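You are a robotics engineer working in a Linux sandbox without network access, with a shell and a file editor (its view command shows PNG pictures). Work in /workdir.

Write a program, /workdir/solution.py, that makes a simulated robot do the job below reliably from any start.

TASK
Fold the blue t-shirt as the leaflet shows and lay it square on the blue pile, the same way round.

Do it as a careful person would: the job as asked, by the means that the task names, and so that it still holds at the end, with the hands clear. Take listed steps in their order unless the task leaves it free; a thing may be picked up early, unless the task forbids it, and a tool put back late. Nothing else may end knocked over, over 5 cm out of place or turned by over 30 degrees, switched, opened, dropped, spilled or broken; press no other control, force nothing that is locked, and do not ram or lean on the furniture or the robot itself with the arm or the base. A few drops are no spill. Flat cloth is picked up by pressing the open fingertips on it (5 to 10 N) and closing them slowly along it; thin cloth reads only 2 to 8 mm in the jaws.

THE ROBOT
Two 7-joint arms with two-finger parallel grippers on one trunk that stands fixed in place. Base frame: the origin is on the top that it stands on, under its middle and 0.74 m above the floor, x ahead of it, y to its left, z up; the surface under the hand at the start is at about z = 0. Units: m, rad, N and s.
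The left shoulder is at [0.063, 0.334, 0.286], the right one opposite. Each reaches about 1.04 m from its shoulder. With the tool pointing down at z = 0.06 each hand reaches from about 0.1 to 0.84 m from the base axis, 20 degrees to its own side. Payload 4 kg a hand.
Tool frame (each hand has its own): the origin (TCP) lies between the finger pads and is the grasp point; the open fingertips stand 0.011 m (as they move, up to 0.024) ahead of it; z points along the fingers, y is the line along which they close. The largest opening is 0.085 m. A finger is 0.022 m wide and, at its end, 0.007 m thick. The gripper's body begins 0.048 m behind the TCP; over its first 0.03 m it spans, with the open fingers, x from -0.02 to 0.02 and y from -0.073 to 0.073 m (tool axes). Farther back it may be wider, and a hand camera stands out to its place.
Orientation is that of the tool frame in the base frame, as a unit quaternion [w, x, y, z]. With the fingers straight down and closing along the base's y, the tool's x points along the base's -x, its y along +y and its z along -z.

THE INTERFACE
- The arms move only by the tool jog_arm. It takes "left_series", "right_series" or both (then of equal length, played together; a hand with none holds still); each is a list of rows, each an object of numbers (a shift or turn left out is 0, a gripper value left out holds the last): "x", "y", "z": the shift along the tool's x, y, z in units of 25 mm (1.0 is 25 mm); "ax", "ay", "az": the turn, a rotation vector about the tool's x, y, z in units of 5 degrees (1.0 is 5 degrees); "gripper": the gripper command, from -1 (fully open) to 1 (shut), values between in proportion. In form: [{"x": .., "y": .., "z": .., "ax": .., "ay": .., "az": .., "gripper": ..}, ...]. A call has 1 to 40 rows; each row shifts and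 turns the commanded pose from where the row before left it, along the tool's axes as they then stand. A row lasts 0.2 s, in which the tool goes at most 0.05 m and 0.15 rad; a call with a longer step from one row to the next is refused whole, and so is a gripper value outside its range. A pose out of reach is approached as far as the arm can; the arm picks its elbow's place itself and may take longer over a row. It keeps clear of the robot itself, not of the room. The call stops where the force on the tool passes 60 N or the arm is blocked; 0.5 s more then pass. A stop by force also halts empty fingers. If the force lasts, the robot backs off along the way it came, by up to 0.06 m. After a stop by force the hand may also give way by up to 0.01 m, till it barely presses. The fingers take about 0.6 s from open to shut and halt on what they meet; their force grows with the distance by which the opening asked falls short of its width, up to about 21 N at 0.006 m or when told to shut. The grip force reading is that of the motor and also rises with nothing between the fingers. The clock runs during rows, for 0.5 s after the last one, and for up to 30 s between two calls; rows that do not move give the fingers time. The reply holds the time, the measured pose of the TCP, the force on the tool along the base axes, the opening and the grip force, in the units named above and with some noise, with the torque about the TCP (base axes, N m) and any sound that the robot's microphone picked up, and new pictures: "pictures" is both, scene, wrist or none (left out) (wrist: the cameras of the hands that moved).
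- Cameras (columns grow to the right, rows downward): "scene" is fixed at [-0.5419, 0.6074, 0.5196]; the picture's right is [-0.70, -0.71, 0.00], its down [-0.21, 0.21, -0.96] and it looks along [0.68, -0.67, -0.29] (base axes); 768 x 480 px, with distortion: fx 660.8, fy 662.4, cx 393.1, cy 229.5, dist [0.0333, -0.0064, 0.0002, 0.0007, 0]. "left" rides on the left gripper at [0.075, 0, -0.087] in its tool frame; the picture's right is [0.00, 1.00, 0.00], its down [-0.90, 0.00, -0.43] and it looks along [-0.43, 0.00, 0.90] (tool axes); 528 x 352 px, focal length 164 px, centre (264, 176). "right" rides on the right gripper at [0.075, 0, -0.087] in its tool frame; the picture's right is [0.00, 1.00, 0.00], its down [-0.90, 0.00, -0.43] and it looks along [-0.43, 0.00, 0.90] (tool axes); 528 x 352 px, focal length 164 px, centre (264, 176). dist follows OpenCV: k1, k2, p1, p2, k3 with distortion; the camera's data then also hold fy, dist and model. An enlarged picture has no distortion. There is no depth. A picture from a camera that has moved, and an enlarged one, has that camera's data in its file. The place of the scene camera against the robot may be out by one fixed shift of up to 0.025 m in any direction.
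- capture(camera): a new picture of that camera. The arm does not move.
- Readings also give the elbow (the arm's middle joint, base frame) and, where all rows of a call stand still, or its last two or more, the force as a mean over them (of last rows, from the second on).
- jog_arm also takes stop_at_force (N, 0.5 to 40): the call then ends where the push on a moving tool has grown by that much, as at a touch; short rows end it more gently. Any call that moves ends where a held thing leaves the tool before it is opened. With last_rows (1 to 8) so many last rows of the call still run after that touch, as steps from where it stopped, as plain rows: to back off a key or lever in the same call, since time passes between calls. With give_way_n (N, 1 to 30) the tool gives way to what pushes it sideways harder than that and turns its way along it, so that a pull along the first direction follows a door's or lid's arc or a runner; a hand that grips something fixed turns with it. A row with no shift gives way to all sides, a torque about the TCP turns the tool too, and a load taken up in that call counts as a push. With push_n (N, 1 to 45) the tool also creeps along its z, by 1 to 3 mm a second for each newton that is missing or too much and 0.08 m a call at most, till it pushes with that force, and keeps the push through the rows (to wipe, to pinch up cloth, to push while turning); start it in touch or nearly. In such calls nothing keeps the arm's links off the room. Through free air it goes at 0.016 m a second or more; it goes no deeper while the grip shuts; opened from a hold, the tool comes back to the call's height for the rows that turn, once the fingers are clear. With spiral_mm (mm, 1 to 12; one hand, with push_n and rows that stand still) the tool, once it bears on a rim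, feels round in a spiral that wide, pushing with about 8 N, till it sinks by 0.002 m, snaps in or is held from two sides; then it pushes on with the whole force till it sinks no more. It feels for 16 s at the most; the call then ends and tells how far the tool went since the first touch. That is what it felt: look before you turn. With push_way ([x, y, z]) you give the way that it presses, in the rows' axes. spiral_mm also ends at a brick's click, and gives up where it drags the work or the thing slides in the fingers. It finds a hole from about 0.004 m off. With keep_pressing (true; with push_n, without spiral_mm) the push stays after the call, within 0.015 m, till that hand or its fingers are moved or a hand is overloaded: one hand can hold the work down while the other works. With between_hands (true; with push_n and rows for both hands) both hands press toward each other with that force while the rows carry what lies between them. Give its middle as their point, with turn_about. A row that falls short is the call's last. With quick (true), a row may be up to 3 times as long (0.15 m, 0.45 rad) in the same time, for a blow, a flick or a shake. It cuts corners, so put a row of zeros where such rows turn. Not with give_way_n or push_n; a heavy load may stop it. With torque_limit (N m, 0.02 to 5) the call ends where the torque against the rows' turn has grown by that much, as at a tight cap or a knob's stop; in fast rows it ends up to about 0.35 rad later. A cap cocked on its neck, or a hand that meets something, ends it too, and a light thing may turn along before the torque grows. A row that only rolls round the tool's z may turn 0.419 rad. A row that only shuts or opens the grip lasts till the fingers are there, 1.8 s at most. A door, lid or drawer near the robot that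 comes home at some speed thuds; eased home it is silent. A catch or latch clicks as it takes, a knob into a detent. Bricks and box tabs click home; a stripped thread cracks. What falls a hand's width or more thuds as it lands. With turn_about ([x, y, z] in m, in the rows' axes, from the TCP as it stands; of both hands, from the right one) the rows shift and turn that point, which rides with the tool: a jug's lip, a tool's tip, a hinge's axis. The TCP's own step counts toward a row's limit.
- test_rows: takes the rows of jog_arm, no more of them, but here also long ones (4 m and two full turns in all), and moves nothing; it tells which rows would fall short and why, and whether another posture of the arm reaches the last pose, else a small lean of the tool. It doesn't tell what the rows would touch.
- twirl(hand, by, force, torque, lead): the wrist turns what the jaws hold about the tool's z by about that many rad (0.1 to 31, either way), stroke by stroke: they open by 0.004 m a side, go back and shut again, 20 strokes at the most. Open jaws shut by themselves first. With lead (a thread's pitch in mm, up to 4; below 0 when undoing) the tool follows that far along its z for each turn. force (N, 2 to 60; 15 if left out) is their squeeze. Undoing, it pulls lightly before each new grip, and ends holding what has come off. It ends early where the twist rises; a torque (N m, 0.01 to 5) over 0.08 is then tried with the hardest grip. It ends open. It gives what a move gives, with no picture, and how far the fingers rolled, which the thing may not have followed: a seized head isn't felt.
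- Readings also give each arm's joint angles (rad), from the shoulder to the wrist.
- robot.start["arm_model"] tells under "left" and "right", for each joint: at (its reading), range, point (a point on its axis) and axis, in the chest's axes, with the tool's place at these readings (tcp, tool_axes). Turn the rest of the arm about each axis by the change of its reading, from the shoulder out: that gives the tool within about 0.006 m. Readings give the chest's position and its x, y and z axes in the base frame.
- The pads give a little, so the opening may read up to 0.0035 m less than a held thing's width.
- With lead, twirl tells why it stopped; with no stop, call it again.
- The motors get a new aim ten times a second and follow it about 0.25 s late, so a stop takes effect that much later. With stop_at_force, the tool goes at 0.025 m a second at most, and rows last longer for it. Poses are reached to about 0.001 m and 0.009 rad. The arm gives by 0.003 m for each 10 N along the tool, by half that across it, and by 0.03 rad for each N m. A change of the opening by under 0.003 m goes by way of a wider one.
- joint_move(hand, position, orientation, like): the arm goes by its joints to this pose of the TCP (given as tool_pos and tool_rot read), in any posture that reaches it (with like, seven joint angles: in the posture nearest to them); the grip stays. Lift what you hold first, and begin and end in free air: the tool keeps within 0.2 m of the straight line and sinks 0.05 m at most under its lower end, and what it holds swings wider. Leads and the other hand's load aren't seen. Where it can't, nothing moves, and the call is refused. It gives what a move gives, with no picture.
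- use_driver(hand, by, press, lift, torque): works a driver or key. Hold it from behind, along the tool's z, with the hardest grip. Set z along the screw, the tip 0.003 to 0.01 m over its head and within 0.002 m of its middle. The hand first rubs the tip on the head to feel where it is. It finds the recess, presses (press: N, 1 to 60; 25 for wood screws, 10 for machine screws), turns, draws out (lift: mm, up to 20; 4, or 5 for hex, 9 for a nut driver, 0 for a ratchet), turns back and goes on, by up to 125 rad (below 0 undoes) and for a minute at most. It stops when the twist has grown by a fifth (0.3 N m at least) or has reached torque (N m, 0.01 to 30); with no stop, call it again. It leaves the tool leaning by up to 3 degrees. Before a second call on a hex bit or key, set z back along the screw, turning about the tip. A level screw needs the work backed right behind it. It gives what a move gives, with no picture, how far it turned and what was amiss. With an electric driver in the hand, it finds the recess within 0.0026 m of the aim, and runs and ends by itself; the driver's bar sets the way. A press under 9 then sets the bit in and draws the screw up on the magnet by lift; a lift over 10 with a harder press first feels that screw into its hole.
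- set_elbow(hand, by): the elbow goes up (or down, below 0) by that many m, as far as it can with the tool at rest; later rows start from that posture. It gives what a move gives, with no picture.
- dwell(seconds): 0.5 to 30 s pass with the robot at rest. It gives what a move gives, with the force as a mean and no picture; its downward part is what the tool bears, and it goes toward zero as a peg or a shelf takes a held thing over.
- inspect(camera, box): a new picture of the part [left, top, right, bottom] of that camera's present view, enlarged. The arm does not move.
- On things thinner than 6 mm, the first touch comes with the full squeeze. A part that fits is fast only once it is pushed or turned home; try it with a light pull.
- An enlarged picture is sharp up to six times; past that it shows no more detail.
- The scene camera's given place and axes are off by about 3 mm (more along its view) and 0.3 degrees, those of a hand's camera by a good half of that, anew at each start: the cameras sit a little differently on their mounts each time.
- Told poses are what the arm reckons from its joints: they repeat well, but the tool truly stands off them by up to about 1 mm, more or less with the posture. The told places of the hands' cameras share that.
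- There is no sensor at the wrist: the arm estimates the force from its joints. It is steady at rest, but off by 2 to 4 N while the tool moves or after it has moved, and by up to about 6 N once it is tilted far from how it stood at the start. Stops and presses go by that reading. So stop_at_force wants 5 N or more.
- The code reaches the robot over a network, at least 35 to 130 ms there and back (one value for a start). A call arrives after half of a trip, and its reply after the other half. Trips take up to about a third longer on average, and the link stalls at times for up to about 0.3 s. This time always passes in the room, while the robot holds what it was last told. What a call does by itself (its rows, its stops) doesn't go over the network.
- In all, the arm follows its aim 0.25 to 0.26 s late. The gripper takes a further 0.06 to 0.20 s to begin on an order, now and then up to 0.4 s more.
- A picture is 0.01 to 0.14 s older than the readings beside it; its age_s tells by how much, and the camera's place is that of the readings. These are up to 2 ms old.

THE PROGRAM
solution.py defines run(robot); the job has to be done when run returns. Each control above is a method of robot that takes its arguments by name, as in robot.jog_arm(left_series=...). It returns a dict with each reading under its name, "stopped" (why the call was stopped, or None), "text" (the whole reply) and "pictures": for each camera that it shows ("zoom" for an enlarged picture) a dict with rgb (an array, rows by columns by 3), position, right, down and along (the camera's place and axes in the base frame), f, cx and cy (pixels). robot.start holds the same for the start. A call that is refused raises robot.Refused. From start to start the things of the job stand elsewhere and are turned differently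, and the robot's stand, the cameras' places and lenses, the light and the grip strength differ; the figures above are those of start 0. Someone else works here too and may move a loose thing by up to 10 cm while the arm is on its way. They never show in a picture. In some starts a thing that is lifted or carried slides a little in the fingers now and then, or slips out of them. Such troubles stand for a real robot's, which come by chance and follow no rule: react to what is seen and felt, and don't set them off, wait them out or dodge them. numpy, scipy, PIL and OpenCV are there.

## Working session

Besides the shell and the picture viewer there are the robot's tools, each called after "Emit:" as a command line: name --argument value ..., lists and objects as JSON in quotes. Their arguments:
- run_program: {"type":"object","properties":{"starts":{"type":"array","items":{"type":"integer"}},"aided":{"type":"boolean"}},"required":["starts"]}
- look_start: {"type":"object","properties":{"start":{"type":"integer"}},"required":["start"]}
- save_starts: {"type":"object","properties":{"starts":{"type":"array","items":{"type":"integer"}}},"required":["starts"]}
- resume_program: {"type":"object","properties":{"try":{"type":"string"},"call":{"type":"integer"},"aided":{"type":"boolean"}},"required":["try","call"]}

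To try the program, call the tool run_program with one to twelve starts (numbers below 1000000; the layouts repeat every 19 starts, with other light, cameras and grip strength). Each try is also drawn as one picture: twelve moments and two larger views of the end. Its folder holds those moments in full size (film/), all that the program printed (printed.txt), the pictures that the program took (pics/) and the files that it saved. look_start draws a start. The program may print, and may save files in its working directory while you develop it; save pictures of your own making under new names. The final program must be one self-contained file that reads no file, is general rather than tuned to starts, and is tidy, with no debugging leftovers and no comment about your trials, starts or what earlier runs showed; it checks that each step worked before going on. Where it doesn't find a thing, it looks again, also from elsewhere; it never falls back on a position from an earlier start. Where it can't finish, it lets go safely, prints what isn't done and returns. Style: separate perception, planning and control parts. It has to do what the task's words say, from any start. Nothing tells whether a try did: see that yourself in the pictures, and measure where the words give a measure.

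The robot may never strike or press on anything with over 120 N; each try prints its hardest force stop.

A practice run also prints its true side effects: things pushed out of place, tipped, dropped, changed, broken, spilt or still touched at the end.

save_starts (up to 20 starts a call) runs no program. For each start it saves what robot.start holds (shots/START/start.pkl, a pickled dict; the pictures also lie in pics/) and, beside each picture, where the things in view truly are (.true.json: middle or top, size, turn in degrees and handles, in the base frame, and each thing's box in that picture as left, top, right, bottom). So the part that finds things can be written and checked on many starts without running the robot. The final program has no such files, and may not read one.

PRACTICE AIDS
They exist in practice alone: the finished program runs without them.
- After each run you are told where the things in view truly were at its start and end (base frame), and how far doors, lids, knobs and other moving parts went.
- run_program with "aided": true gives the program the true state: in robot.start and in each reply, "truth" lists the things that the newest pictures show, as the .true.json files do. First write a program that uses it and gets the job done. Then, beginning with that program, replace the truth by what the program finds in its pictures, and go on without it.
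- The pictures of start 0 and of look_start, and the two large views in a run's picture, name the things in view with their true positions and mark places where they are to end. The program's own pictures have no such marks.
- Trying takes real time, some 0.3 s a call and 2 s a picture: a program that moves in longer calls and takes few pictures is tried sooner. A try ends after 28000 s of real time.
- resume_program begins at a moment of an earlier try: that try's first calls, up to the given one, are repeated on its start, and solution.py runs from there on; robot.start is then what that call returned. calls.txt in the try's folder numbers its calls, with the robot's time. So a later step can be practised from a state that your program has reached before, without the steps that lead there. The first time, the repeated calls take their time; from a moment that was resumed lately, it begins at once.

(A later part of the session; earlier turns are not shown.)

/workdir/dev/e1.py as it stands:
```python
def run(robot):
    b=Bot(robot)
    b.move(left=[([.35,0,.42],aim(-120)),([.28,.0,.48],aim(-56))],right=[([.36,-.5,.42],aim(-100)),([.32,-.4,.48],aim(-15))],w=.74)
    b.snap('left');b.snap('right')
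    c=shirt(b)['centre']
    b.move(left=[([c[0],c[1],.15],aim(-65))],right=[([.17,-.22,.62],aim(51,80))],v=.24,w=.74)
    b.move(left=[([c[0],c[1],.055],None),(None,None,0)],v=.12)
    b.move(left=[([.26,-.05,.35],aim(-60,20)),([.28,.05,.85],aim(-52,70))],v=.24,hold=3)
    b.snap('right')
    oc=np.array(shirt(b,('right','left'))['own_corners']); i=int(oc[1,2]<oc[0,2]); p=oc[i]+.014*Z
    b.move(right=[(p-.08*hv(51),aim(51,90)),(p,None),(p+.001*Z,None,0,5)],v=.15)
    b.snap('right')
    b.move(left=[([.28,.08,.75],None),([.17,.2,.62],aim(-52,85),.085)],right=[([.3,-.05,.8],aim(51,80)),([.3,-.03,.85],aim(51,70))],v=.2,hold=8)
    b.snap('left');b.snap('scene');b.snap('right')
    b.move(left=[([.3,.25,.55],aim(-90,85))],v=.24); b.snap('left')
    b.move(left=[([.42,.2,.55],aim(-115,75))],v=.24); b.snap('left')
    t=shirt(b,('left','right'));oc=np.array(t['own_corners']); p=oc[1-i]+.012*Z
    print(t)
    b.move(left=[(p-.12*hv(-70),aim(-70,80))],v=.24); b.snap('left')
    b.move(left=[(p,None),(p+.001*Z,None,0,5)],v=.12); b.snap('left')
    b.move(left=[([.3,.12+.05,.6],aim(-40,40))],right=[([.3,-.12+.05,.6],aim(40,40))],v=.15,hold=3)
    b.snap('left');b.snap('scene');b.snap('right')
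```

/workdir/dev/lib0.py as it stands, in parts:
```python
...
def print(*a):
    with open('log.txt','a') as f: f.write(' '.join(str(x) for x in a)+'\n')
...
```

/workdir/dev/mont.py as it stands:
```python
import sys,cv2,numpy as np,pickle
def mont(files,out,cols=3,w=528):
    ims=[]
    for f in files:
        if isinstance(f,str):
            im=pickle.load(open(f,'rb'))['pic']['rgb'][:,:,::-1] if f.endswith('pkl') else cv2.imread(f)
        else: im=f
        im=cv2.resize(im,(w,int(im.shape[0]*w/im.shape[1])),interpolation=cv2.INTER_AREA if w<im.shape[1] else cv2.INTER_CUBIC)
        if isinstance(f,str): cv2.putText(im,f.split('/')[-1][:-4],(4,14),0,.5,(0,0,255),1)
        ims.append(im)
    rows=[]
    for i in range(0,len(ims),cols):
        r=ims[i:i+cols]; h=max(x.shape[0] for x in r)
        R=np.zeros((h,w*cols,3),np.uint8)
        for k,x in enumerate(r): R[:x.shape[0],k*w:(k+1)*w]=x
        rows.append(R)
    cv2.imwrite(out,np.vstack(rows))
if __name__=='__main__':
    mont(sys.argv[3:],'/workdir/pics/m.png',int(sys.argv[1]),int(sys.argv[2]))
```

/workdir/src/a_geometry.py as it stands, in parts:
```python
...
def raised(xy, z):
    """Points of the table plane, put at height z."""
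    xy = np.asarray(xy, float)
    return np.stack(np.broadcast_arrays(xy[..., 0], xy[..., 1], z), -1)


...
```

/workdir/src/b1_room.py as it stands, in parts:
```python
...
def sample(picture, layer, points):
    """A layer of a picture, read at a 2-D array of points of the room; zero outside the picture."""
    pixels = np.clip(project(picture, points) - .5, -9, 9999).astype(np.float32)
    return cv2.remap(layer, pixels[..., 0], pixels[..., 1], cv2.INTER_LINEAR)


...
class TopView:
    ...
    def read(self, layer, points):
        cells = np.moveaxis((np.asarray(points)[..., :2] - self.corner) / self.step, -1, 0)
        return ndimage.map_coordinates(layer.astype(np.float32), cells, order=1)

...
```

```bash
cd /workdir; cat src/f_job.py; cat dev/shim.py dev/x_truthhem.py dev/pl.py dev/build.py
```

```text
# ======================================================================================================================
# The job
# ======================================================================================================================

class Job:
    def __init__(self, robot):
        self.body = Body(robot)
        self.room = self.body.room
        self.planner = Planner(self.body.arms, self.room)
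        self.place = None

    # Looking

    def survey(self):
        body, room = self.body, self.room
        pictures = [body.robot.start['pictures'][hand] for hand in HANDS]
        body.rest()
        pictures += [body.picture(hand) for hand in HANDS]
        for hand, lean in (('right', (-25, 0)), ('left', (-25, 0)), ('right', (0, 25)), ('left', (0, -25)), (None, None)):
            room.leaflet = find_leaflet(pictures)
            sightings = [(picture, pile) for picture in pictures if (pile := find_pile(picture))]
            if room.leaflet and sightings:
                break
            if not hand:
                raise Trouble('the leaflet or the pile is nowhere to be seen')
            position, rotation = body.aims[hand]
            body.play({hand: [(position - .05 * UP, turn(raised(left_of(np.array(lean) * DEG), 0.)) @ rotation)]})
            pictures.append(body.picture(hand))
            body.play({hand: [(position, rotation)]})
        room.pile, room.walls = sightings[-1][1], find_walls(pictures, room.leaflet)
        picture = self.over_pile()
        if pile := find_pile(picture):
            room.pile = find_pile(picture, pile_height(sightings + [(picture, pile)]) + .003) or pile
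        log('pile', room.pile)  #D
        self.place = choose_place(self.planner)
        log('STATE', [(n.tolist(), float(o)) for n, o in room.walls], *[(f.origin.tolist(), float(f.angle)) for f in (room.leaflet, room.pile.frame, self.place)], room.pile.size.tolist(), room.pile.top)  #D
        keep('room', pics=pictures + [picture], state=(room.walls, *[(f.origin, f.angle) for f in (room.leaflet, room.pile.frame, self.place)], room.pile.size, room.pile.top))  #D

    def over_pile(self):
        """A picture of the pile from straight above."""
        middle = self.room.pile.frame.origin
        outward = unit(middle - self.body.arms['right'].shoulder[:2])
        self.body.travel_to({'right': (raised(middle - .06 * outward, .33), tool_frame(bearing(outward))), 'left': REST['left']})
        return self.body.close_up('right', raised(middle, self.room.pile.top), .19)

    def look(self):
        self.body.rest()
        for reach in (.3, None):
            picture = self.body.close_up('left', (.27, -.06, 0), reach) if reach else self.body.picture('left')
            cloth = find_cloth(picture, self.room)
            if cloth and (not reach or cloth.view.read(cloth.view.seen, cloth.outline - .006 * cloth.inward).min() > .5):
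                keep('look', pic=picture)  #D
                return cloth
        raise Trouble('the shirt is nowhere to be seen')

    # Handling

    def plan(self, stroke, begun=None):
        plan = self.planner.plan(stroke, begun)
        log('PLAN', type(stroke).__name__, 'cost %.1f strain %.2f' % (plan.cost, plan.strain), plan.mode, plan.settings, [[round(math.degrees(math.acos(-plan.poses[h][i][1][2, 2]))) for i in (1, len(plan.poses[h]) // 2, -2)] for h in HANDS])  #D
        return plan

    def take_hold(self, plan, cloth):
        """Pinches with both hands, after a last look from close by. Gives the hands' shifts from the planned pinches."""
        body = self.body
        if not plan.safe:
            raise Trouble('the arms have no room for the next move')
        body.travel({hand: plan.postures[hand][0] for hand in HANDS})
        body.play({hand: plan.poses[hand][:1] for hand in HANDS}, gaps={hand: plan.pinches[hand].gap for hand in HANDS})
        shifts, paths = {}, {}
        for hand, pinch in plan.pinches.items():
            picture = body.picture(hand)
            keep('hover', pic=picture, point=pinch.point, inward=pinch.inward, gap=pinch.gap)  #D
            shift = edge_shift(picture, cloth, pinch.edge, pinch.inward)
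            if shift is None:
                raise Trouble('the shirt has moved')
            position, rotation = plan.poses[hand][1]
            shifts[hand] = raised(shift * pinch.inward, 0.)
            position = position + shifts[hand] + UP * (tip_ahead(pinch.gap) - TIP + .35 * pinch.gap * abs(rotation[2, 1]))
            paths[hand] = [(position - back * rotation[:, 2], rotation) for back in (.03, .012, .004, 0)]
        body.play(paths, .2)
        body.set_fingers(dict.fromkeys(HANDS, 0.))
        if min(body.gap(hand) for hand in HANDS) < .001:
            raise Trouble('a pinch came up empty')
        return shifts

    def release(self, plan):
        self.body.set_fingers(dict.fromkeys(HANDS, plan.stroke.opening))
        self.body.play({hand: plan.poses[hand][-1:] for hand in HANDS})

    def perform(self, stroke, cloth):
        plan = self.plan(stroke)
        self.take_hold(plan, cloth)
        self.body.play({hand: plan.poses[hand][2:-1] for hand in HANDS}, stroke.speed)
        keep('held', pic=self.body.picture('right'))  #D
        self.release(plan)
        return plan

    def shake_out(self, cloth):
        """Takes the cloth by two tips far apart, draws it just taut in the air and lays it out."""
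        body, plans = self.body, []
        pairs = sorted(itertools.combinations(cloth.tips(), 2), key=lambda pair: -length(pair[0][0] - pair[1][0]))
        for pair in pairs[:6]:
            apart = length(pair[0][0] - pair[1][0])
            pinches = [edge_pinch(*tip, .028, height=.002) for tip in pair]
            plan = self.plan(Shake(pinches, max(apart, .33), self.place))
            plans.append((plan.cost + 1000 * (not plan.safe) - 1000 * apart, len(plans), plan))
            if plan.safe and plan.cost < 30:
                break
        plan = min(plans)[2]
        self.take_hold(plan, cloth)
        hanging = Lay.RISE + Lay.CARRY + 1
        body.play({hand: plan.poses[hand][2:hanging] for hand in HANDS}, plan.stroke.speed)
        stroke = Shake(plan.stroke.pinches, self.feel_span(), self.place)
        stroke.starts = (plan.settings - plan.freedom[-len(stroke.scales):] * stroke.scales)[None]
        plan = self.plan(stroke, plan)
        keep('taut', pic=body.picture('scene'))  #D
        if not plan.safe:
            raise Trouble('the arms have no room to lay the shirt out')
        body.play({hand: plan.poses[hand][hanging:-1] for hand in HANDS}, stroke.speed)
        self.release(plan)
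        return plan

    def feel_span(self):
        """Moves the hands apart till the cloth pulls on them. Gives the span at which it was still slack."""
        body, pulls = self.body, []
        while True:
            tips = [body.aims[hand][0] + TIP * body.aims[hand][1][:, 2] for hand in HANDS]
            span, line = length(tips[0] - tips[1]), unit(tips[0] - tips[1])
            paths = {hand: [(body.aims[hand][0] + sign * .012 * line, body.aims[hand][1])] for hand, sign in zip(HANDS, (1, -1))}
            if span > .45 or not self.planner.is_free(body.postures(), paths):
                return span
            body.play(paths)
            pulls.append(np.subtract(body.reading['right_wrist_force'], body.reading['left_wrist_force']) @ line / 2)
            log('pull', span + .024, pulls[-1])  #D
            if pulls[-1] > min(min(pulls), 2.) + 3.:
                return span - .012

    def hem_corners(self, cloth):
        return None

    def do(self):
        self.survey()
        frame = self.spread()
        self.fold(frame)

    def spread(self):
        for _ in range(4):
            cloth = self.look()
            frame, misses = fit_shirt(cloth, shirt_outline())
            log('fit', round(frame.angle / DEG), frame.origin, np.percentile(misses, (50, 80, 90, 100)), 'area', cloth.area, 'sun', cloth.print_showing)  #D
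            if np.percentile(misses, 90) < .02 and cloth.print_showing < .1:
                return frame
            corners = self.hem_corners(cloth)
            if corners:
                self.perform(hem_lay(corners, cloth.print_showing > .1, self.place), cloth)
            else:
                self.shake_out(cloth)
        raise Trouble('the shirt will not lie flat')

    def fold(self, frame):
        widths = {1: 1., -1: 1.}
        cloth = self.look()
        for side in (1, -1):
            self.perform(side_fold(frame, side, cloth.edge), cloth)
            widths[side] = HALF_WIDTH
            cloth = self.look()
            frame, misses = fit_shirt(cloth, shirt_outline(widths[1], widths[-1]), [frame])
            log('fit', round(frame.angle / DEG), frame.origin, np.percentile(misses, (50, 80, 90, 100)))  #D
        self.perform(hem_fold(frame, cloth.edge), cloth)
        cloth = self.look()
        self.perform(turn_over(frame, self.room.pile, cloth.edge), cloth)
        keep('final', pic=self.over_pile())  #D


def run(robot):
    Job(robot).do()


# ---- dev shim ----
import os as _os, pickle as _pickle, time as _time, traceback as _tb
_T0 = _time.time()
_S = dict(n=0, calls=0, truth={}, clock=0)
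try: START = int(_os.getcwd().split('start')[-1].split('_')[0])
except Exception: START = 0
K = START // 19
def _fmt(x):
    if isinstance(x, (np.ndarray, float, np.floating)): return str(np.round(np.asarray(x, float), 3).tolist())
    return str(x)
def log(*a):
    with open('log.txt', 'a') as f: f.write('[%d t%.0f r%.0f] ' % (_S['calls'], _S['clock'], _time.time() - _T0) + ' '.join(map(_fmt, a)) + '\n')
def keep(name, **what):
    _S['n'] += 1
    what['truth'] = dict(_S['truth'])
    _pickle.dump(what, open('%03d_%s.pkl' % (_S['n'], name), 'wb'))
    t = _S['truth'].get('blue t-shirt')
    log('KEEP', _S['n'], name, *(('open', t.get('lies_open'), 'top', t['top_z']) if t else ()))
class _Robot:
    def __init__(s, r):
        s.r = r; s.Refused = r.Refused; s.start = dict(r.start); s.resumed = 'arm_model' not in s.start
        if 'left_tool_pos' not in s.start: s.start.update(r.dwell(seconds=.5)); _S['calls'] += 1
        if s.resumed:
            s.start['arm_model'] = _MODEL
            s.start['pictures'] = {h: r.capture(camera=h)['pictures'][h] for h in HANDS}; _S['calls'] += 2
        s.see(s.start)
    def see(s, rep):
        for t in rep.get('truth') or []:
            if t['name'].startswith('folded') and t['centre'][2] < .045: continue
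            _S['truth'][t['name']] = t
        _S['clock'] = rep.get('clock', _S['clock'])
    def __getattr__(s, name):
        def call(**k):
            _S['calls'] += 1
            try: rep = getattr(s.r, name)(**k)
            except s.Refused as e:
                _S['calls'] -= 1; log('REFUSED', name, e); raise
            s.see(rep)
            if 'left_tool_pos' in rep and name not in ('capture', 'inspect'):
                log('  .', name[:3], *['%s %s F%s g%.1f' % (h[0], np.round(rep[h + '_tool_pos'], 3).tolist(), np.round(rep[h + '_wrist_force']).astype(int).tolist(), rep[h + '_finger_gap'] * 1000) for h in HANDS])
                for line in rep.get('text', '').split('\n'):
                    if not line.startswith(('clock', 'left_', 'right_', 'chest', 'left joints', 'right joints', 'head pan')): log('   |', line)
            return rep
        return call
_run = run
def run(robot):
    robot = _Robot(robot)
    try: (experiment if 'experiment' in globals() else _run)(robot)
    except Exception: log('CRASH', ' ~ '.join(l.strip() for l in _tb.format_exc().splitlines() if '^^' not in l)[-450:])
    log('END')
def _hem(self,cloth):
    t=_S['truth']['blue t-shirt']; oc=np.array(t['own_corners'])[:2,:2]
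    if cloth.area>.05:
        keep('tiles',pics=[self.body.close_up('left',raised(p,0.),.1) for p in resampled(cloth.outline,.1)[::2]])
    d,i=cloth.tree.query(oc)
    if d.max()>.025 or length(oc[0]-oc[1])<.17: return None
    n=len(cloth.outline); O=cloth.outline
    sharp=length((np.roll(O,6,0)+np.roll(O,-6,0))/2-O)
    i=[(k-8+np.argmax(sharp[(k+np.arange(-8,9))%n]))%n for k in i]
    if (i[1]-i[0])%n>n/2: i=i[::-1]
    out=[]
    for k,sg in zip(i,(1,-1)):
        run=unit(O[(k+sg*16)%n]-O[(k+sg*3)%n]); out.append(HemCorner(O[k],run,sg*left_of(run)))
    return out
Job.hem_corners=_hem
import sys,pickle,time
sys.path.insert(0,'/workdir/dev')
import glob
exec(''.join(open(f).read() for f in sorted(glob.glob('/workdir/src/[a-y]*_*.py'))))
from lay import things
from mont import mont
np.set_printoptions(precision=3,suppress=True,linewidth=160)
if 'Pile' not in globals():
    @dataclass
    class Pile:
        frame:Frame
        size:np.ndarray
        top:float
def log(*a): pass
def keep(*a,**k): pass
A_={0:.62,3:.6,7:.62,10:.65,11:.6}
def setup(s):
    st=pickle.load(open(f'/workdir/shots/{s}/start.pkl','rb'))
    arms={h:Arm(st['arm_model'][h],st['chest position'],st['chest axes']) for h in HANDS}
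    T=things(s); l=T['leaflet']; p=T.get('folded blue t-shirt',dict(centre=[.061,-.564],yaw=-99))
    a=(l['yaw']+90)*DEG
    room=Room([(heading(0.),A_[s])] if s in A_ else [(heading(45*DEG),.445)],Frame(np.array(l['centre'][:2])-heading(a)*.0965,a),Pile(Frame(np.array(p['centre'][:2]),(p['yaw']+90)*DEG),np.array([.229,.189]),.062))
    n=-left_of(room.walls[0][0]); room.walls.append((n,room.pile.frame.origin@n+.22))
    return st,arms,room
def desc(pl):
    out=[]
    for h in HANDS:
        P=pl.poses[h]; tl=lambda R:round(math.degrees(math.acos(-R[2,2])))
        out.append('%s@%s yaw%4d tilt %s'%(h[0],pl.pinches[h].point,bearing(P[0][1][:,0])/DEG,[tl(P[i][1]) for i in(1,len(P)//2,-2)]))
    return 'cost %6.1f strain %.2f '%(pl.cost,pl.strain)+' '.join(out)+' '+str(pl.settings)
def side(F,sg,ws=.2):
    inw=-sg*F.across
    return Fold([edge_pinch(F.world((.025,sg*.15)),inw),edge_pinch(F.world((.31,sg*ws)),inw)],Frame(F.world((0,sg*.092)),bearing(inw)),25*DEG,.012,.004)
def hem(F):
    return Fold([edge_pinch(F.world((0,sg*.07)),F.along) for sg in(-1,1)],Frame(F.world((.205,0)),F.angle),35*DEG,.025,.004)
def over(F,pile):
    ps=[edge_pinch(F.world((.415,sg*.07)),-F.along) for sg in(-1,1)]
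    end=Frame(pile.frame.world((.08,0)),pile.frame.angle)
    return Lay(ps,.145,.2,[Lay.start(ps,end,1)],[.008,.008,.04],None,.062,30*DEG,.02)
def why(P,pl):
    out=[];c={}
    for h in HANDS:
        q=pl.postures[h];a=P.arms[h];c[h]=a.spheres(q);g=P.room.gaps(c[h])
        names=['trunk']+['wall%d'%i for i in range(len(P.room.walls))]+['leaf','pile','table']
        for n,x in zip(names,g):
            if x.min()<.021: out.append('%s:%s%.0f@%d'%(h[0],n,x.min()*1000,x.argmin()))
        j=a.room_in_joints(q)
        for k in range(7):
            if j[:,k].min()<.085: out.append('%s:q%d %.2f@%d'%(h[0],k+1,j[:,k].min(),j[:,k].argmin()))
        s=np.array([a.stretch(*p) for p in pl.poses[h]])
        if s.max()>.98: out.append('%s:far%.3f@%d'%(h[0],s.max(),s.argmax()))
    b=between(c['left'],c['right'])
    if b.min()<.021: out.append('arms%.0f@%d'%(b.min()*1000,b.argmin()))
    return ' '.join(out)
import sys,glob,pickle
src=''.join(open(f).read() for f in sorted(glob.glob('/workdir/src/[a-y]*_*.py')))
if 'final' in sys.argv:
    src=''.join(l for l in src.splitlines(True) if not l.rstrip().endswith('#D')).rstrip()+'\n'
else:
    if '\ndef run(' not in src: src+='\ndef run(robot): pass\n'
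    src+=open('/workdir/dev/shim.py').read()+'\n_MODEL=%r\n'%pickle.load(open('/workdir/shots/0/start.pkl','rb'))['arm_model']
    for f in sys.argv[1:]: src+=open(f).read()
compile(src,'solution.py','exec')
open('/workdir/solution.py','w').write(src); print('built',len(src.splitlines()))
```

```bash
cd /workdir; cat dev/mont.py; ls runs/022_start35 | head -80; cat > dev/v.py <<'EOF'
# usage: v.py [-c cx,cy] [-r reach] [-n cols] [-z height] [-p px] files...  -> top views to pics/m.png ; -w raw pictures
import sys,pickle,glob
exec(open('/workdir/dev/pl.py').read())
a=sys.argv[1:]; o=dict(c='.26,-.05',r='.32',n='4',z='.004',p='400',w='0',o='m')
while a and a[0].startswith('-'): o[a[0][1]]=a[1]; a=a[2:]
c=np.array(eval(o['c'])) if o['c'] not in('pile','shirt') else None; r=float(o['r']); px=int(o['p']); ims=[]
for f in a:
    d=pickle.load(open(f,'rb'))
    for pic in ([d['pic']] if 'pic' in d else d['pics']):
        if o['w']=='1':
            im=cv2.resize(pic['rgb'],(px,int(px*pic['rgb'].shape[0]/pic['rgb'].shape[1])),interpolation=cv2.INTER_AREA)
        else:
            cc=c
            if o['c']=='pile':
                cc=pickle.load(open(glob.glob(f.rsplit('/',1)[0]+'/*room.pkl')[0],'rb'))['state'][2][0] if glob.glob(f.rsplit('/',1)[0]+'/*room.pkl') else np.array(d['truth']['folded blue t-shirt']['centre'][:2])
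            if o['c']=='shirt': cc=np.array(d['truth']['blue t-shirt']['centre'][:2])
            g=np.linspace(r,-r,px); P=np.stack(np.meshgrid(cc[0]+g,cc[1]+g,indexing='ij'),-1)
            im=sample(pic,pic['rgb'],raised(P,float(o['z'])))
        im=np.ascontiguousarray(im); cv2.putText(im,f.replace('runs/','').replace('.pkl','').replace('start',''),(3,14),0,.45,(255,0,0),1); ims.append(im)
n=int(o['n']); H=max(i.shape[0] for i in ims); ims=[np.pad(i,((0,H-i.shape[0]),(0,0),(0,0))) for i in ims]
while len(ims)%n: ims.append(ims[0]*0)
cv2.imwrite('/workdir/pics/%s.png'%o['o'],np.vstack([np.hstack(ims[i:i+n]) for i in range(0,len(ims),n)])[...,::-1])
EOF
python dev/v.py -n 4 -p 400 runs/022_start35/*look.pkl
```

```text
import sys,cv2,numpy as np,pickle
def mont(files,out,cols=3,w=528):
    ims=[]
    for f in files:
        if isinstance(f,str):
            im=pickle.load(open(f,'rb'))['pic']['rgb'][:,:,::-1] if f.endswith('pkl') else cv2.imread(f)
        else: im=f
        im=cv2.resize(im,(w,int(im.shape[0]*w/im.shape[1])),interpolation=cv2.INTER_AREA if w<im.shape[1] else cv2.INTER_CUBIC)
        if isinstance(f,str): cv2.putText(im,f.split('/')[-1][:-4],(4,14),0,.5,(0,0,255),1)
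        ims.append(im)
    rows=[]
    for i in range(0,len(ims),cols):
        r=ims[i:i+cols]; h=max(x.shape[0] for x in r)
        R=np.zeros((h,w*cols,3),np.uint8)
        for k,x in enumerate(r): R[:x.shape[0],k*w:(k+1)*w]=x
        rows.append(R)
    cv2.imwrite(out,np.vstack(rows))
if __name__=='__main__':
    mont(sys.argv[3:],'/workdir/pics/m.png',int(sys.argv[1]),int(sys.argv[2]))
001_room.pkl
002_look.pkl
003_hover.pkl
004_hover.pkl
005_taut.pkl
006_look.pkl
007_tiles.pkl
008_hover.pkl
009_hover.pkl
010_held.pkl
011_look.pkl
012_look.pkl
013_hover.pkl
014_hover.pkl
015_held.pkl
016_look.pkl
017_hover.pkl
018_hover.pkl
019_held.pkl
020_look.pkl
021_hover.pkl
022_hover.pkl
023_held.pkl
024_look.pkl
025_hover.pkl
026_hover.pkl
027_held.pkl
028_final.pkl
calls.txt
film
film.png
log.txt
pics
printed.txt
solution.py
```

View /workdir/pics/m.png

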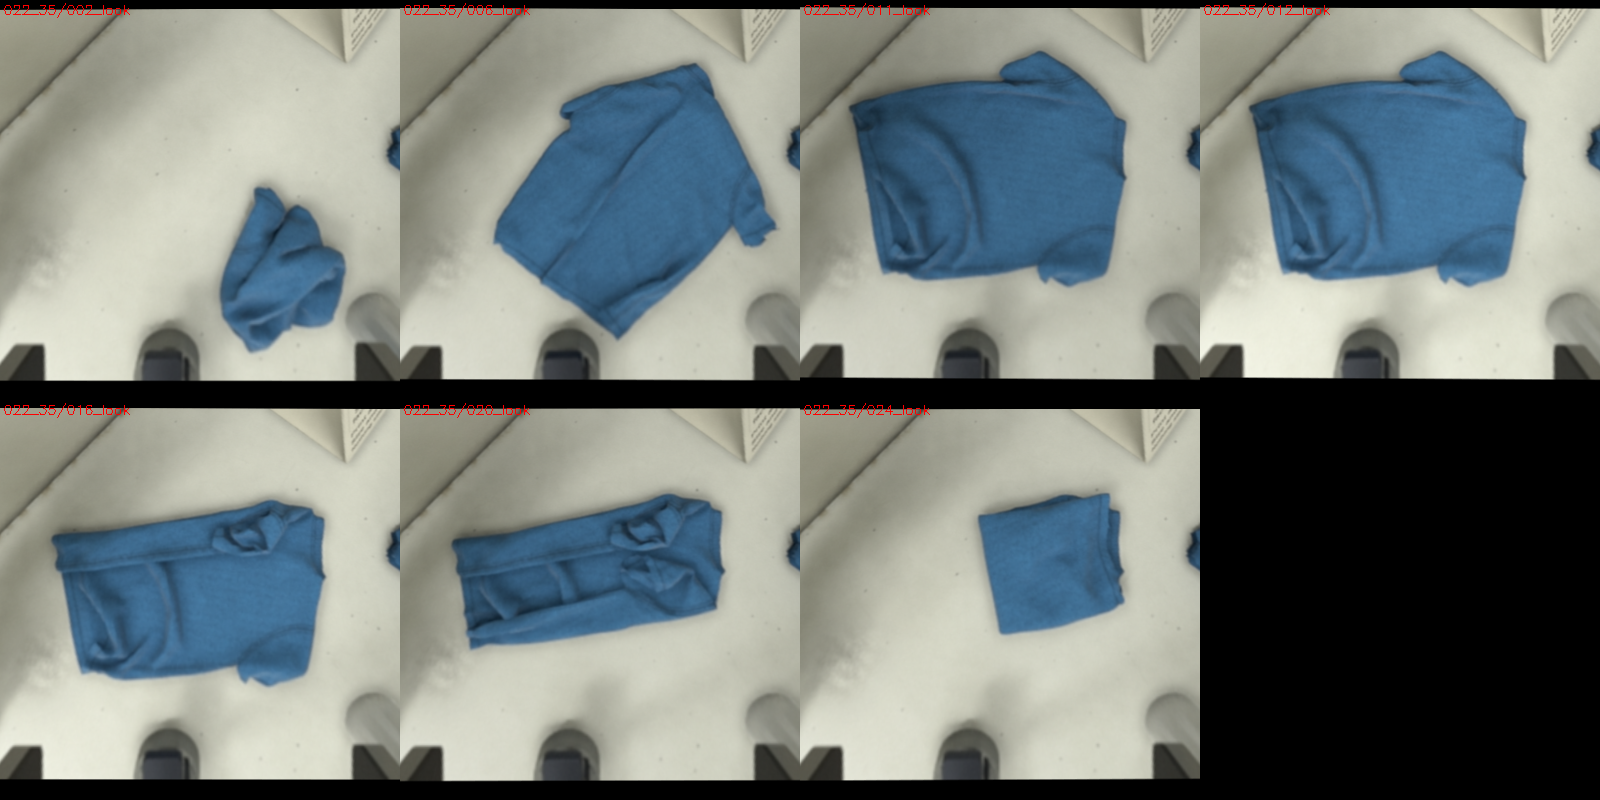

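```bash
cd /workdir; python dev/v.py -n 2 -p 700 -w 1 runs/022_start35/027_held.pkl runs/022_start35/028_final.pkl runs/022_start35/025_hover.pkl runs/022_start35/026_hover.pkl; tail -32 runs/022_start35/log.txt | cut -c1-200; python - <<'EOF'
import pickle
d=pickle.load(open('/workdir/runs/022_start35/028_final.pkl','rb'))
for k,v in d['truth'].items():
    if 'shirt' in k: print(v)
EOF
```

```text
[94 t227 r1366] hover agree 0.978 0.002
[95 t228 r1379]   . jog l [0.332, 0.172, 0.028] F[-1, 1, 4] g27.6 r [0.198, 0.151, 0.028] F[-1, 0, 3] g28.3
[96 t230 r1396]   . jog l [0.332, 0.172, 0.029] F[1, -1, 4] g2.4 r [0.198, 0.151, 0.028] F[-1, 0, 2] g2.4
[97 t235 r1485]   . jog l [0.401, -0.208, 0.048] F[0, 0, 0] g2.4 r [0.266, -0.242, 0.042] F[-1, 0, 2] g2.4
[98 t235 r1490] KEEP 23 held open 0.28 top 0.043
[99 t237 r1505]   . jog l [0.401, -0.208, 0.048] F[0, 0, -1] g50.0 r [0.266, -0.242, 0.042] F[-1, 0, 2] g50.0
[100 t238 r1518]   . jog l [0.396, -0.221, 0.12] F[0, 1, -2] g50.0 r [0.272, -0.27, 0.108] F[0, 1, -1] g50.0
[100 t238 r1518] travel ['left', 'right'] gap 0.026
[101 t241 r1530]   . joi l [0.32, -0.045, 0.48] F[0, 0, -1] g50.0 r [0.272, -0.269, 0.107] F[0, 0, 0] g50.0
[102 t247 r1543]   . joi l [0.32, -0.045, 0.48] F[0, 0, 0] g50.0 r [0.34, -0.52, 0.45] F[0, 1, 0] g50.0
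[103 t248 r1545]   . jog l [0.32, -0.045, 0.48] F[0, 1, 0] g85.1 r [0.34, -0.52, 0.45] F[0, 0, 0] g84.7
[104 t248 r1547] KEEP 24 look open 0.28 top 0.044
[104 t248 r1549] PLAN TurnOver cost 2.1 strain 0.05 [0.0, 1.0, 0.0] [0.371, -0.426, -0.717, 1.0, 0.11, -0.0] [[7, 36, 31], [5, 1, 29]]
[104 t248 r1549] travel ['left', 'right'] gap 0.02
[105 t259 r1563]   . joi l [0.256, -0.237, 0.087] F[0, 0, 0] g85.1 r [0.34, -0.52, 0.45] F[0, 0, 1] g84.7
[106 t263 r1570]   . joi l [0.256, -0.236, 0.087] F[0, 0, 1] g85.1 r [0.395, -0.228, 0.088] F[0, 0, 1] g84.7
[107 t264 r1573]   . jog l [0.255, -0.237, 0.089] F[0, 0, 0] g33.9 r [0.395, -0.23, 0.087] F[-1, 0, 1] g34.3
[108 t264 r1574] KEEP 25 hover open 0.28 top 0.044
[108 t264 r1574] hover agree 0.958 0.005
[109 t264 r1575] KEEP 26 hover open 0.28 top 0.044
[109 t264 r1575] hover agree 0.958 0.001
[110 t266 r1590]   . jog l [0.261, -0.231, 0.03] F[-2, 1, 5] g34.3 r [0.4, -0.228, 0.03] F[-1, -2, 9] g34.3
[111 t267 r1612]   . jog l [0.262, -0.231, 0.031] F[-2, 2, 4] g3.5 r [0.4, -0.228, 0.03] F[-1, 0, 8] g1.8
[112 t275 r1730]   . jog l [0.322, -0.372, 0.099] F[0, -2, 0] g3.5 r [0.435, -0.461, 0.099] F[-2, -1, 1] g1.8
[113 t275 r1732] KEEP 27 held open 0.23 top 0.113
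[114 t276 r1752]   . jog l [0.322, -0.372, 0.099] F[0, -2, 0] g50.4 r [0.435, -0.461, 0.098] F[-1, -1, 2] g49.7
[115 t277 r1768]   . jog l [0.336, -0.354, 0.167] F[1, -2, 0] g50.4 r [0.448, -0.444, 0.169] F[0, -2, 0] g49.7
[115 t277 r1768] travel ['right', 'left'] gap 0.02
[116 t280 r1773]   . joi l [0.336, -0.354, 0.167] F[2, -2, 0] g50.4 r [0.28, -0.447, 0.33] F[1, -1, 0] g49.7
[117 t291 r1797]   . joi l [0.32, -0.044, 0.48] F[1, 0, -1] g50.4 r [0.28, -0.447, 0.33] F[0, -1, 1] g49.7
[118 t291 r1798] KEEP 28 final open 0.24 top 0.112
[118 t291 r1798] END
{'name': 'blue t-shirt', 'centre': [0.291, -0.496, 0.083], 'corners': [[0.416, -0.493, 0.066], [0.331, -0.358, 0.071], [0.181, -0.477, 0.067], [0.318, -0.596, 0.068]], 'top_z': 0.112, 'own_corners': [[0.336, -0.405, 0.074], [0.388, -0.513, 0.064], [0.303, -0.566, 0.075], [0.283, -0.484, 0.087]], 'lies_open': 0.24, 'neck': [0.386, -0.442, 0.064]}
{'name': 'folded blue t-shirt', 'centre': [0.336, -0.474, 0.052], 'size': [0.189, 0.229, 0.021], 'yaw': -39.0, 'tilt': 0, 'foot_top_z': [0.042, 0.062]}
```

View /workdir/pics/m.png

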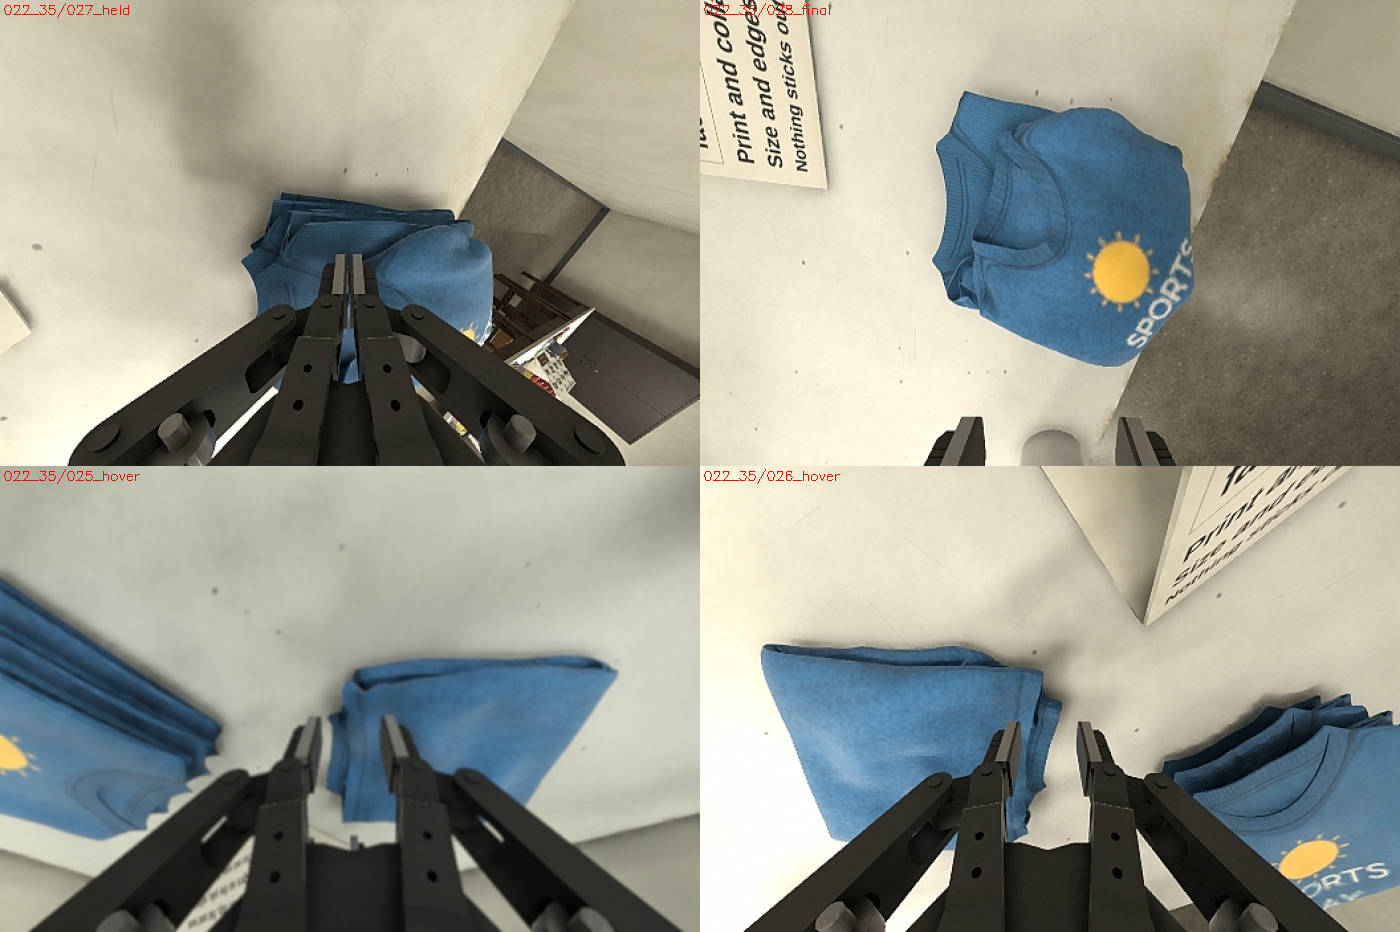

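```bash
cd /workdir; python dev/v.py -n 6 -p 300 -o m2 runs/022_start{20,24,26,27,30,34,47}/*look.pkl; ls runs/022_start35/film
```

```text
00_0s.png
01_29s.png
02_63s.png
03_80s.png
04_93s.png
05_115s.png
06_138s.png
07_164s.png
08_184s.png
09_223s.png
10_248s.png
11_291s.png
```

View /workdir/pics/m2.png

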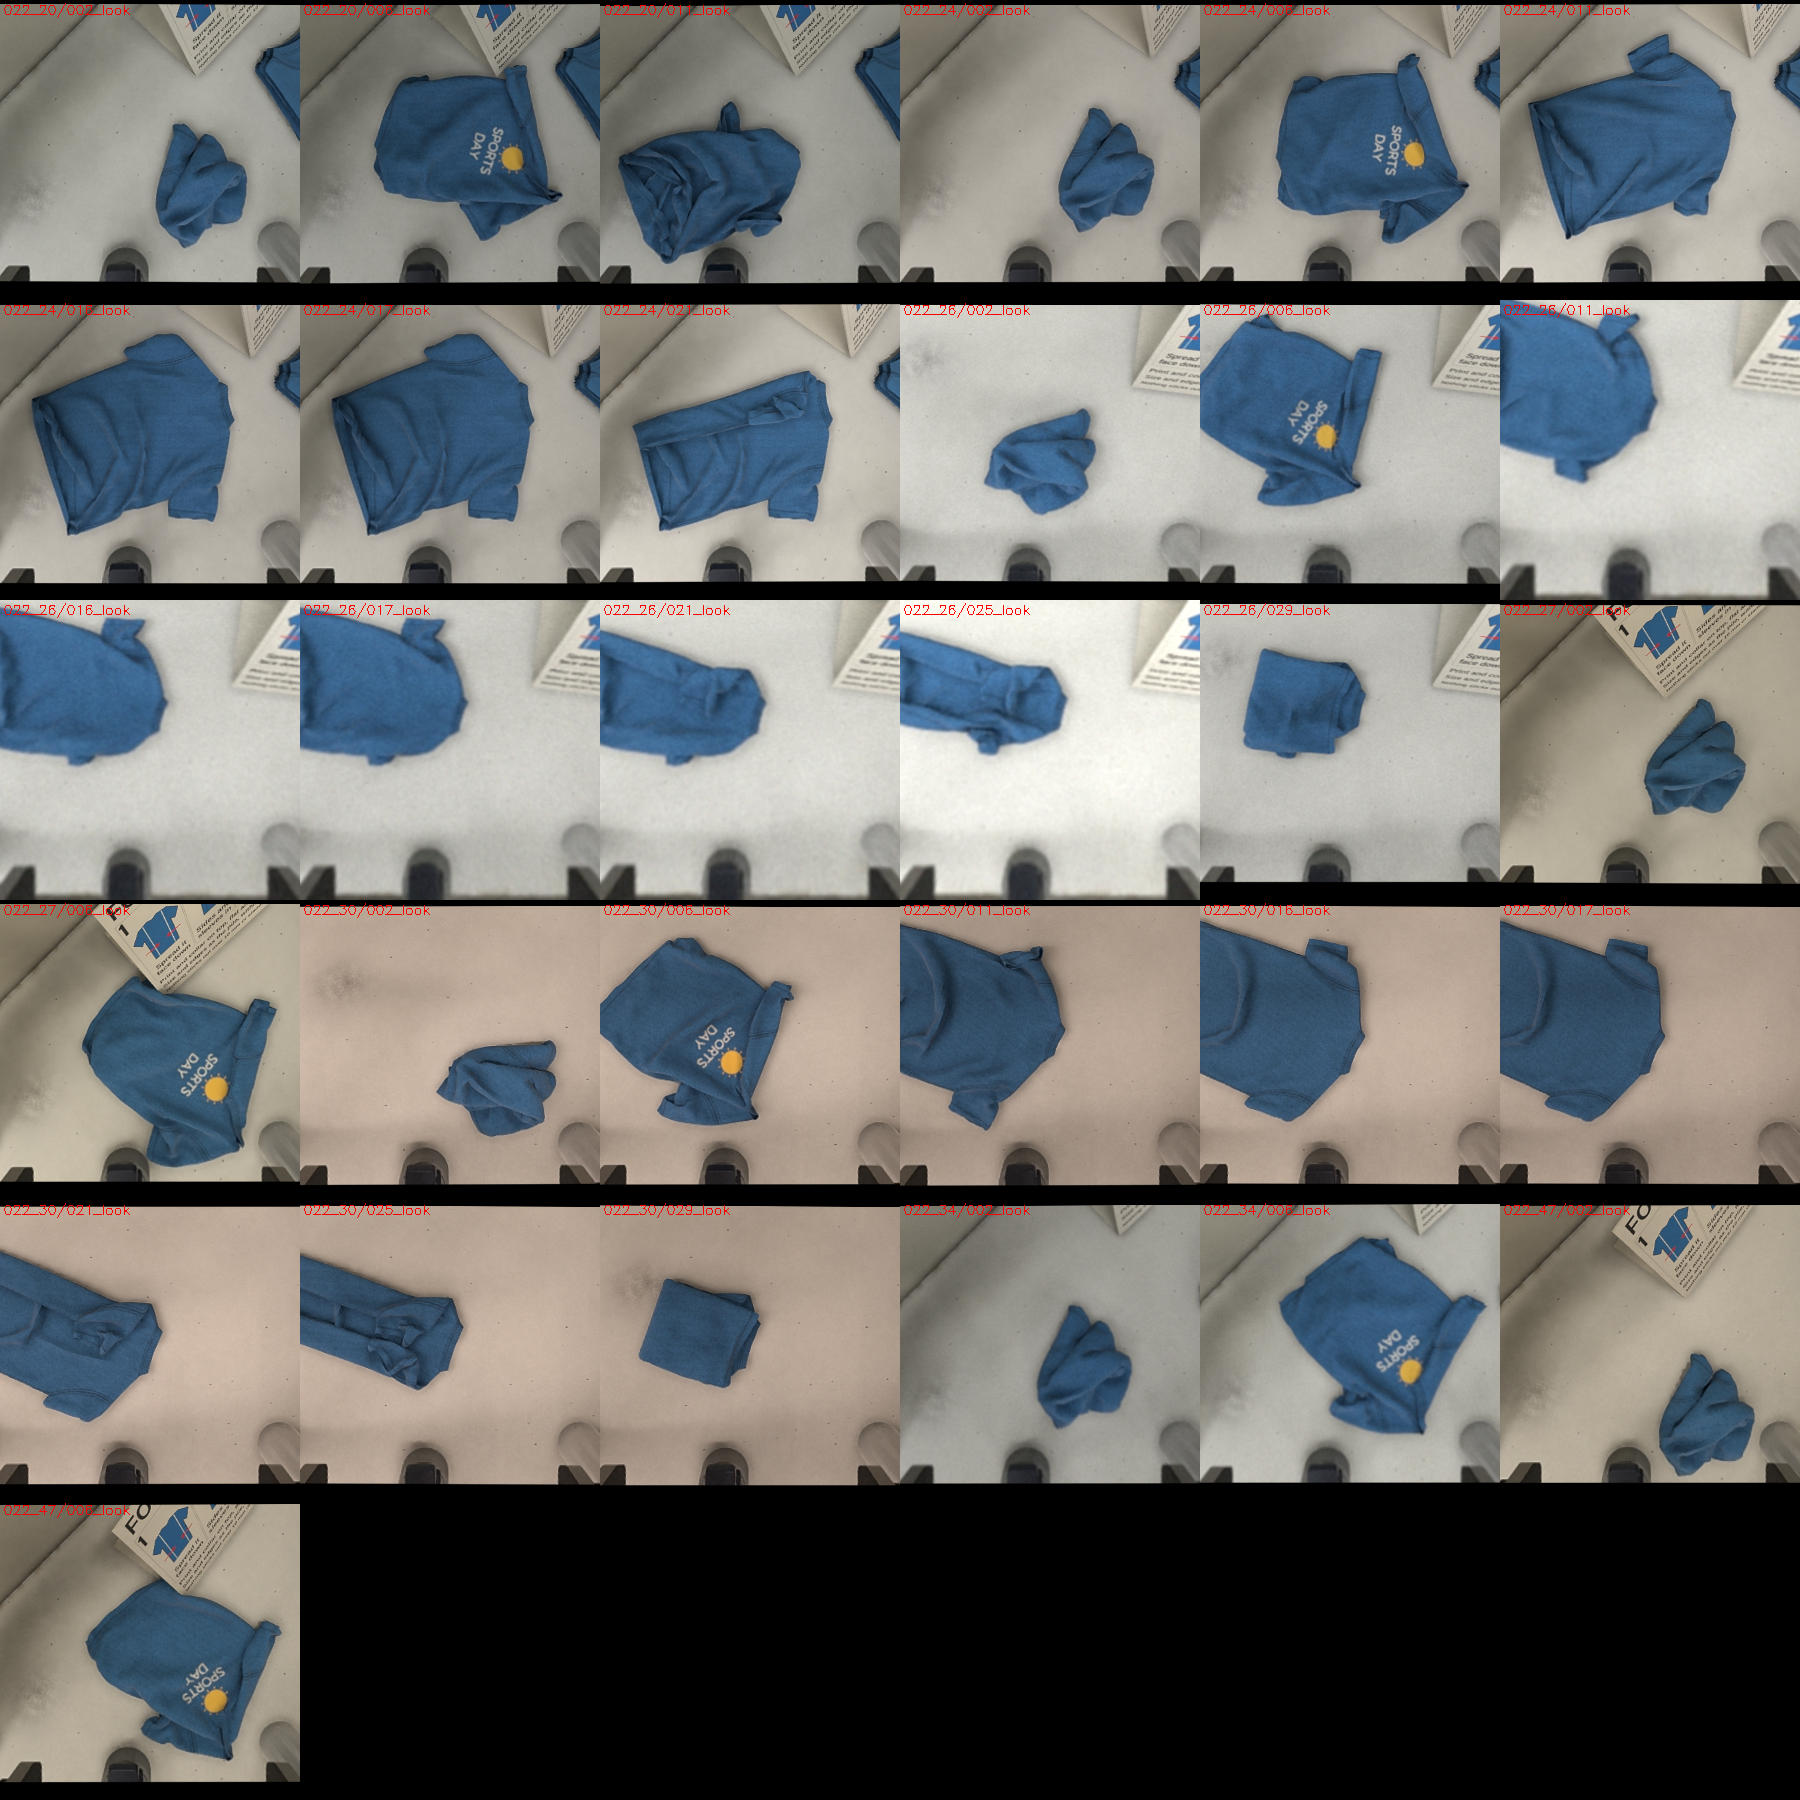

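```bash
cd /workdir; for s in 24 26 30 35; do echo $s $(grep -E "KEEP.*(look|final)" runs/022_start$s/log.txt | awk '{print $NF}'); done; for d in runs/01[0-3]*; do echo $d $(grep -oE "top(_z)?[ =:']+[0-9.]+" $d/log.txt | tr '\n' ' ' | cut -c1-200); done; tail -12 runs/022_start20/log.txt | cut -c1-330; cat runs/022_start20/calls.txt | tail -5 | cut -c1-200
```

```text
24 0.073 0.037 0.031 0.03 0.03 0.033
26 0.073 0.034 0.033 0.037 0.037 0.039 0.05 0.052
30 0.073 0.043 0.04 0.03 0.03 0.03 0.034 0.041
35 0.073 0.029 0.032 0.032 0.04 0.039 0.044 0.112
runs/010_start30
runs/011_start30
runs/012_start30
runs/013_start30
[64 t180 r1084] KEEP 14 hover open 0.55 top 0.047
[64 t180 r1084] hover agree 0.936 -0.002
[65 t182 r1094]   . jog l [0.237, 0.218, 0.028] F[1, 0, 5] g27.6 r [0.034, 0.129, 0.028] F[-2, -2, 9] g28.4
[66 t183 r1112]   . jog l [0.236, 0.217, 0.028] F[0, 0, 6] g2.8 r [0.035, 0.129, 0.028] F[0, -1, 9] g2.8
[67 t192 r1270]   . jog l [0.329, 0.129, 0.154] F[-2, -1, 2] g2.8 r [0.082, 0.029, 0.154] F[1, -1, 1] g2.4
[68 t194 r1304]   . jog l [0.292, 0.216, 0.052] F[3, 7, -1] g2.8 r [0.042, 0.126, 0.045] F[0, 1, -1] g2.4
[68 t194 r1304]    | the left upper arm leant on something, up to 135 N
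[68 t194 r1304]    | hardest press of base, trunk or arm so far: 120 N
[68 t194 r1304]    | stops so far: 1
[68 t194 r1304]    | stopped in row 5 (left hand): the arm was blocked (upper arm on something outside); the commanded pose is now the measured one
[68 t194 r1304] CRASH m_lay(corners, cloth.print_showing > .1, self.place), cloth) ~ File "solution.py", line 1179, in perform ~ self.body.play({hand: plan.poses[hand][2:-1] for hand in HANDS}, stroke.speed) ~ File "solution.py", line 1038, in play ~ raise Trouble(self.reading['stopped'] or 'a hand fell short of its way') ~ <run
[68 t194 r1304] END
64 180.5 s capture
65 181.9 s jog_arm
66 183.0 s jog_arm
67 191.7 s jog_arm
68 193.5 s jog_arm
```

```bash
cd /workdir; ls runs/022_start20/film runs/022_start26/film; python dev/mont.py 2 800 runs/022_start20/film/11*.png runs/022_start26/film/11*.png; python - <<'EOF'
import cv2
im=cv2.imread('/workdir/runs/022_start20/film.png'); print(im.shape)
im2=cv2.imread('/workdir/runs/022_start35/film.png')
import numpy as np
h=im.shape[0]
cv2.imwrite('/workdir/pics/m.png',np.vstack([im[int(h*.6):],im2[int(h*.6):]]))
EOF
```

```text
runs/022_start20/film:
00_0s.png
01_20s.png
02_55s.png
03_66s.png
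04_78s.png
05_94s.png
06_108s.png
07_122s.png
08_146s.png
09_156s.png
10_180s.png
11_194s.png

runs/022_start26/film:
00_0s.png
01_53s.png
02_66s.png
03_83s.png
04_104s.png
05_132s.png
06_150s.png
07_181s.png
08_219s.png
09_266s.png
10_298s.png
11_336s.png
(1000, 1280, 3)
```

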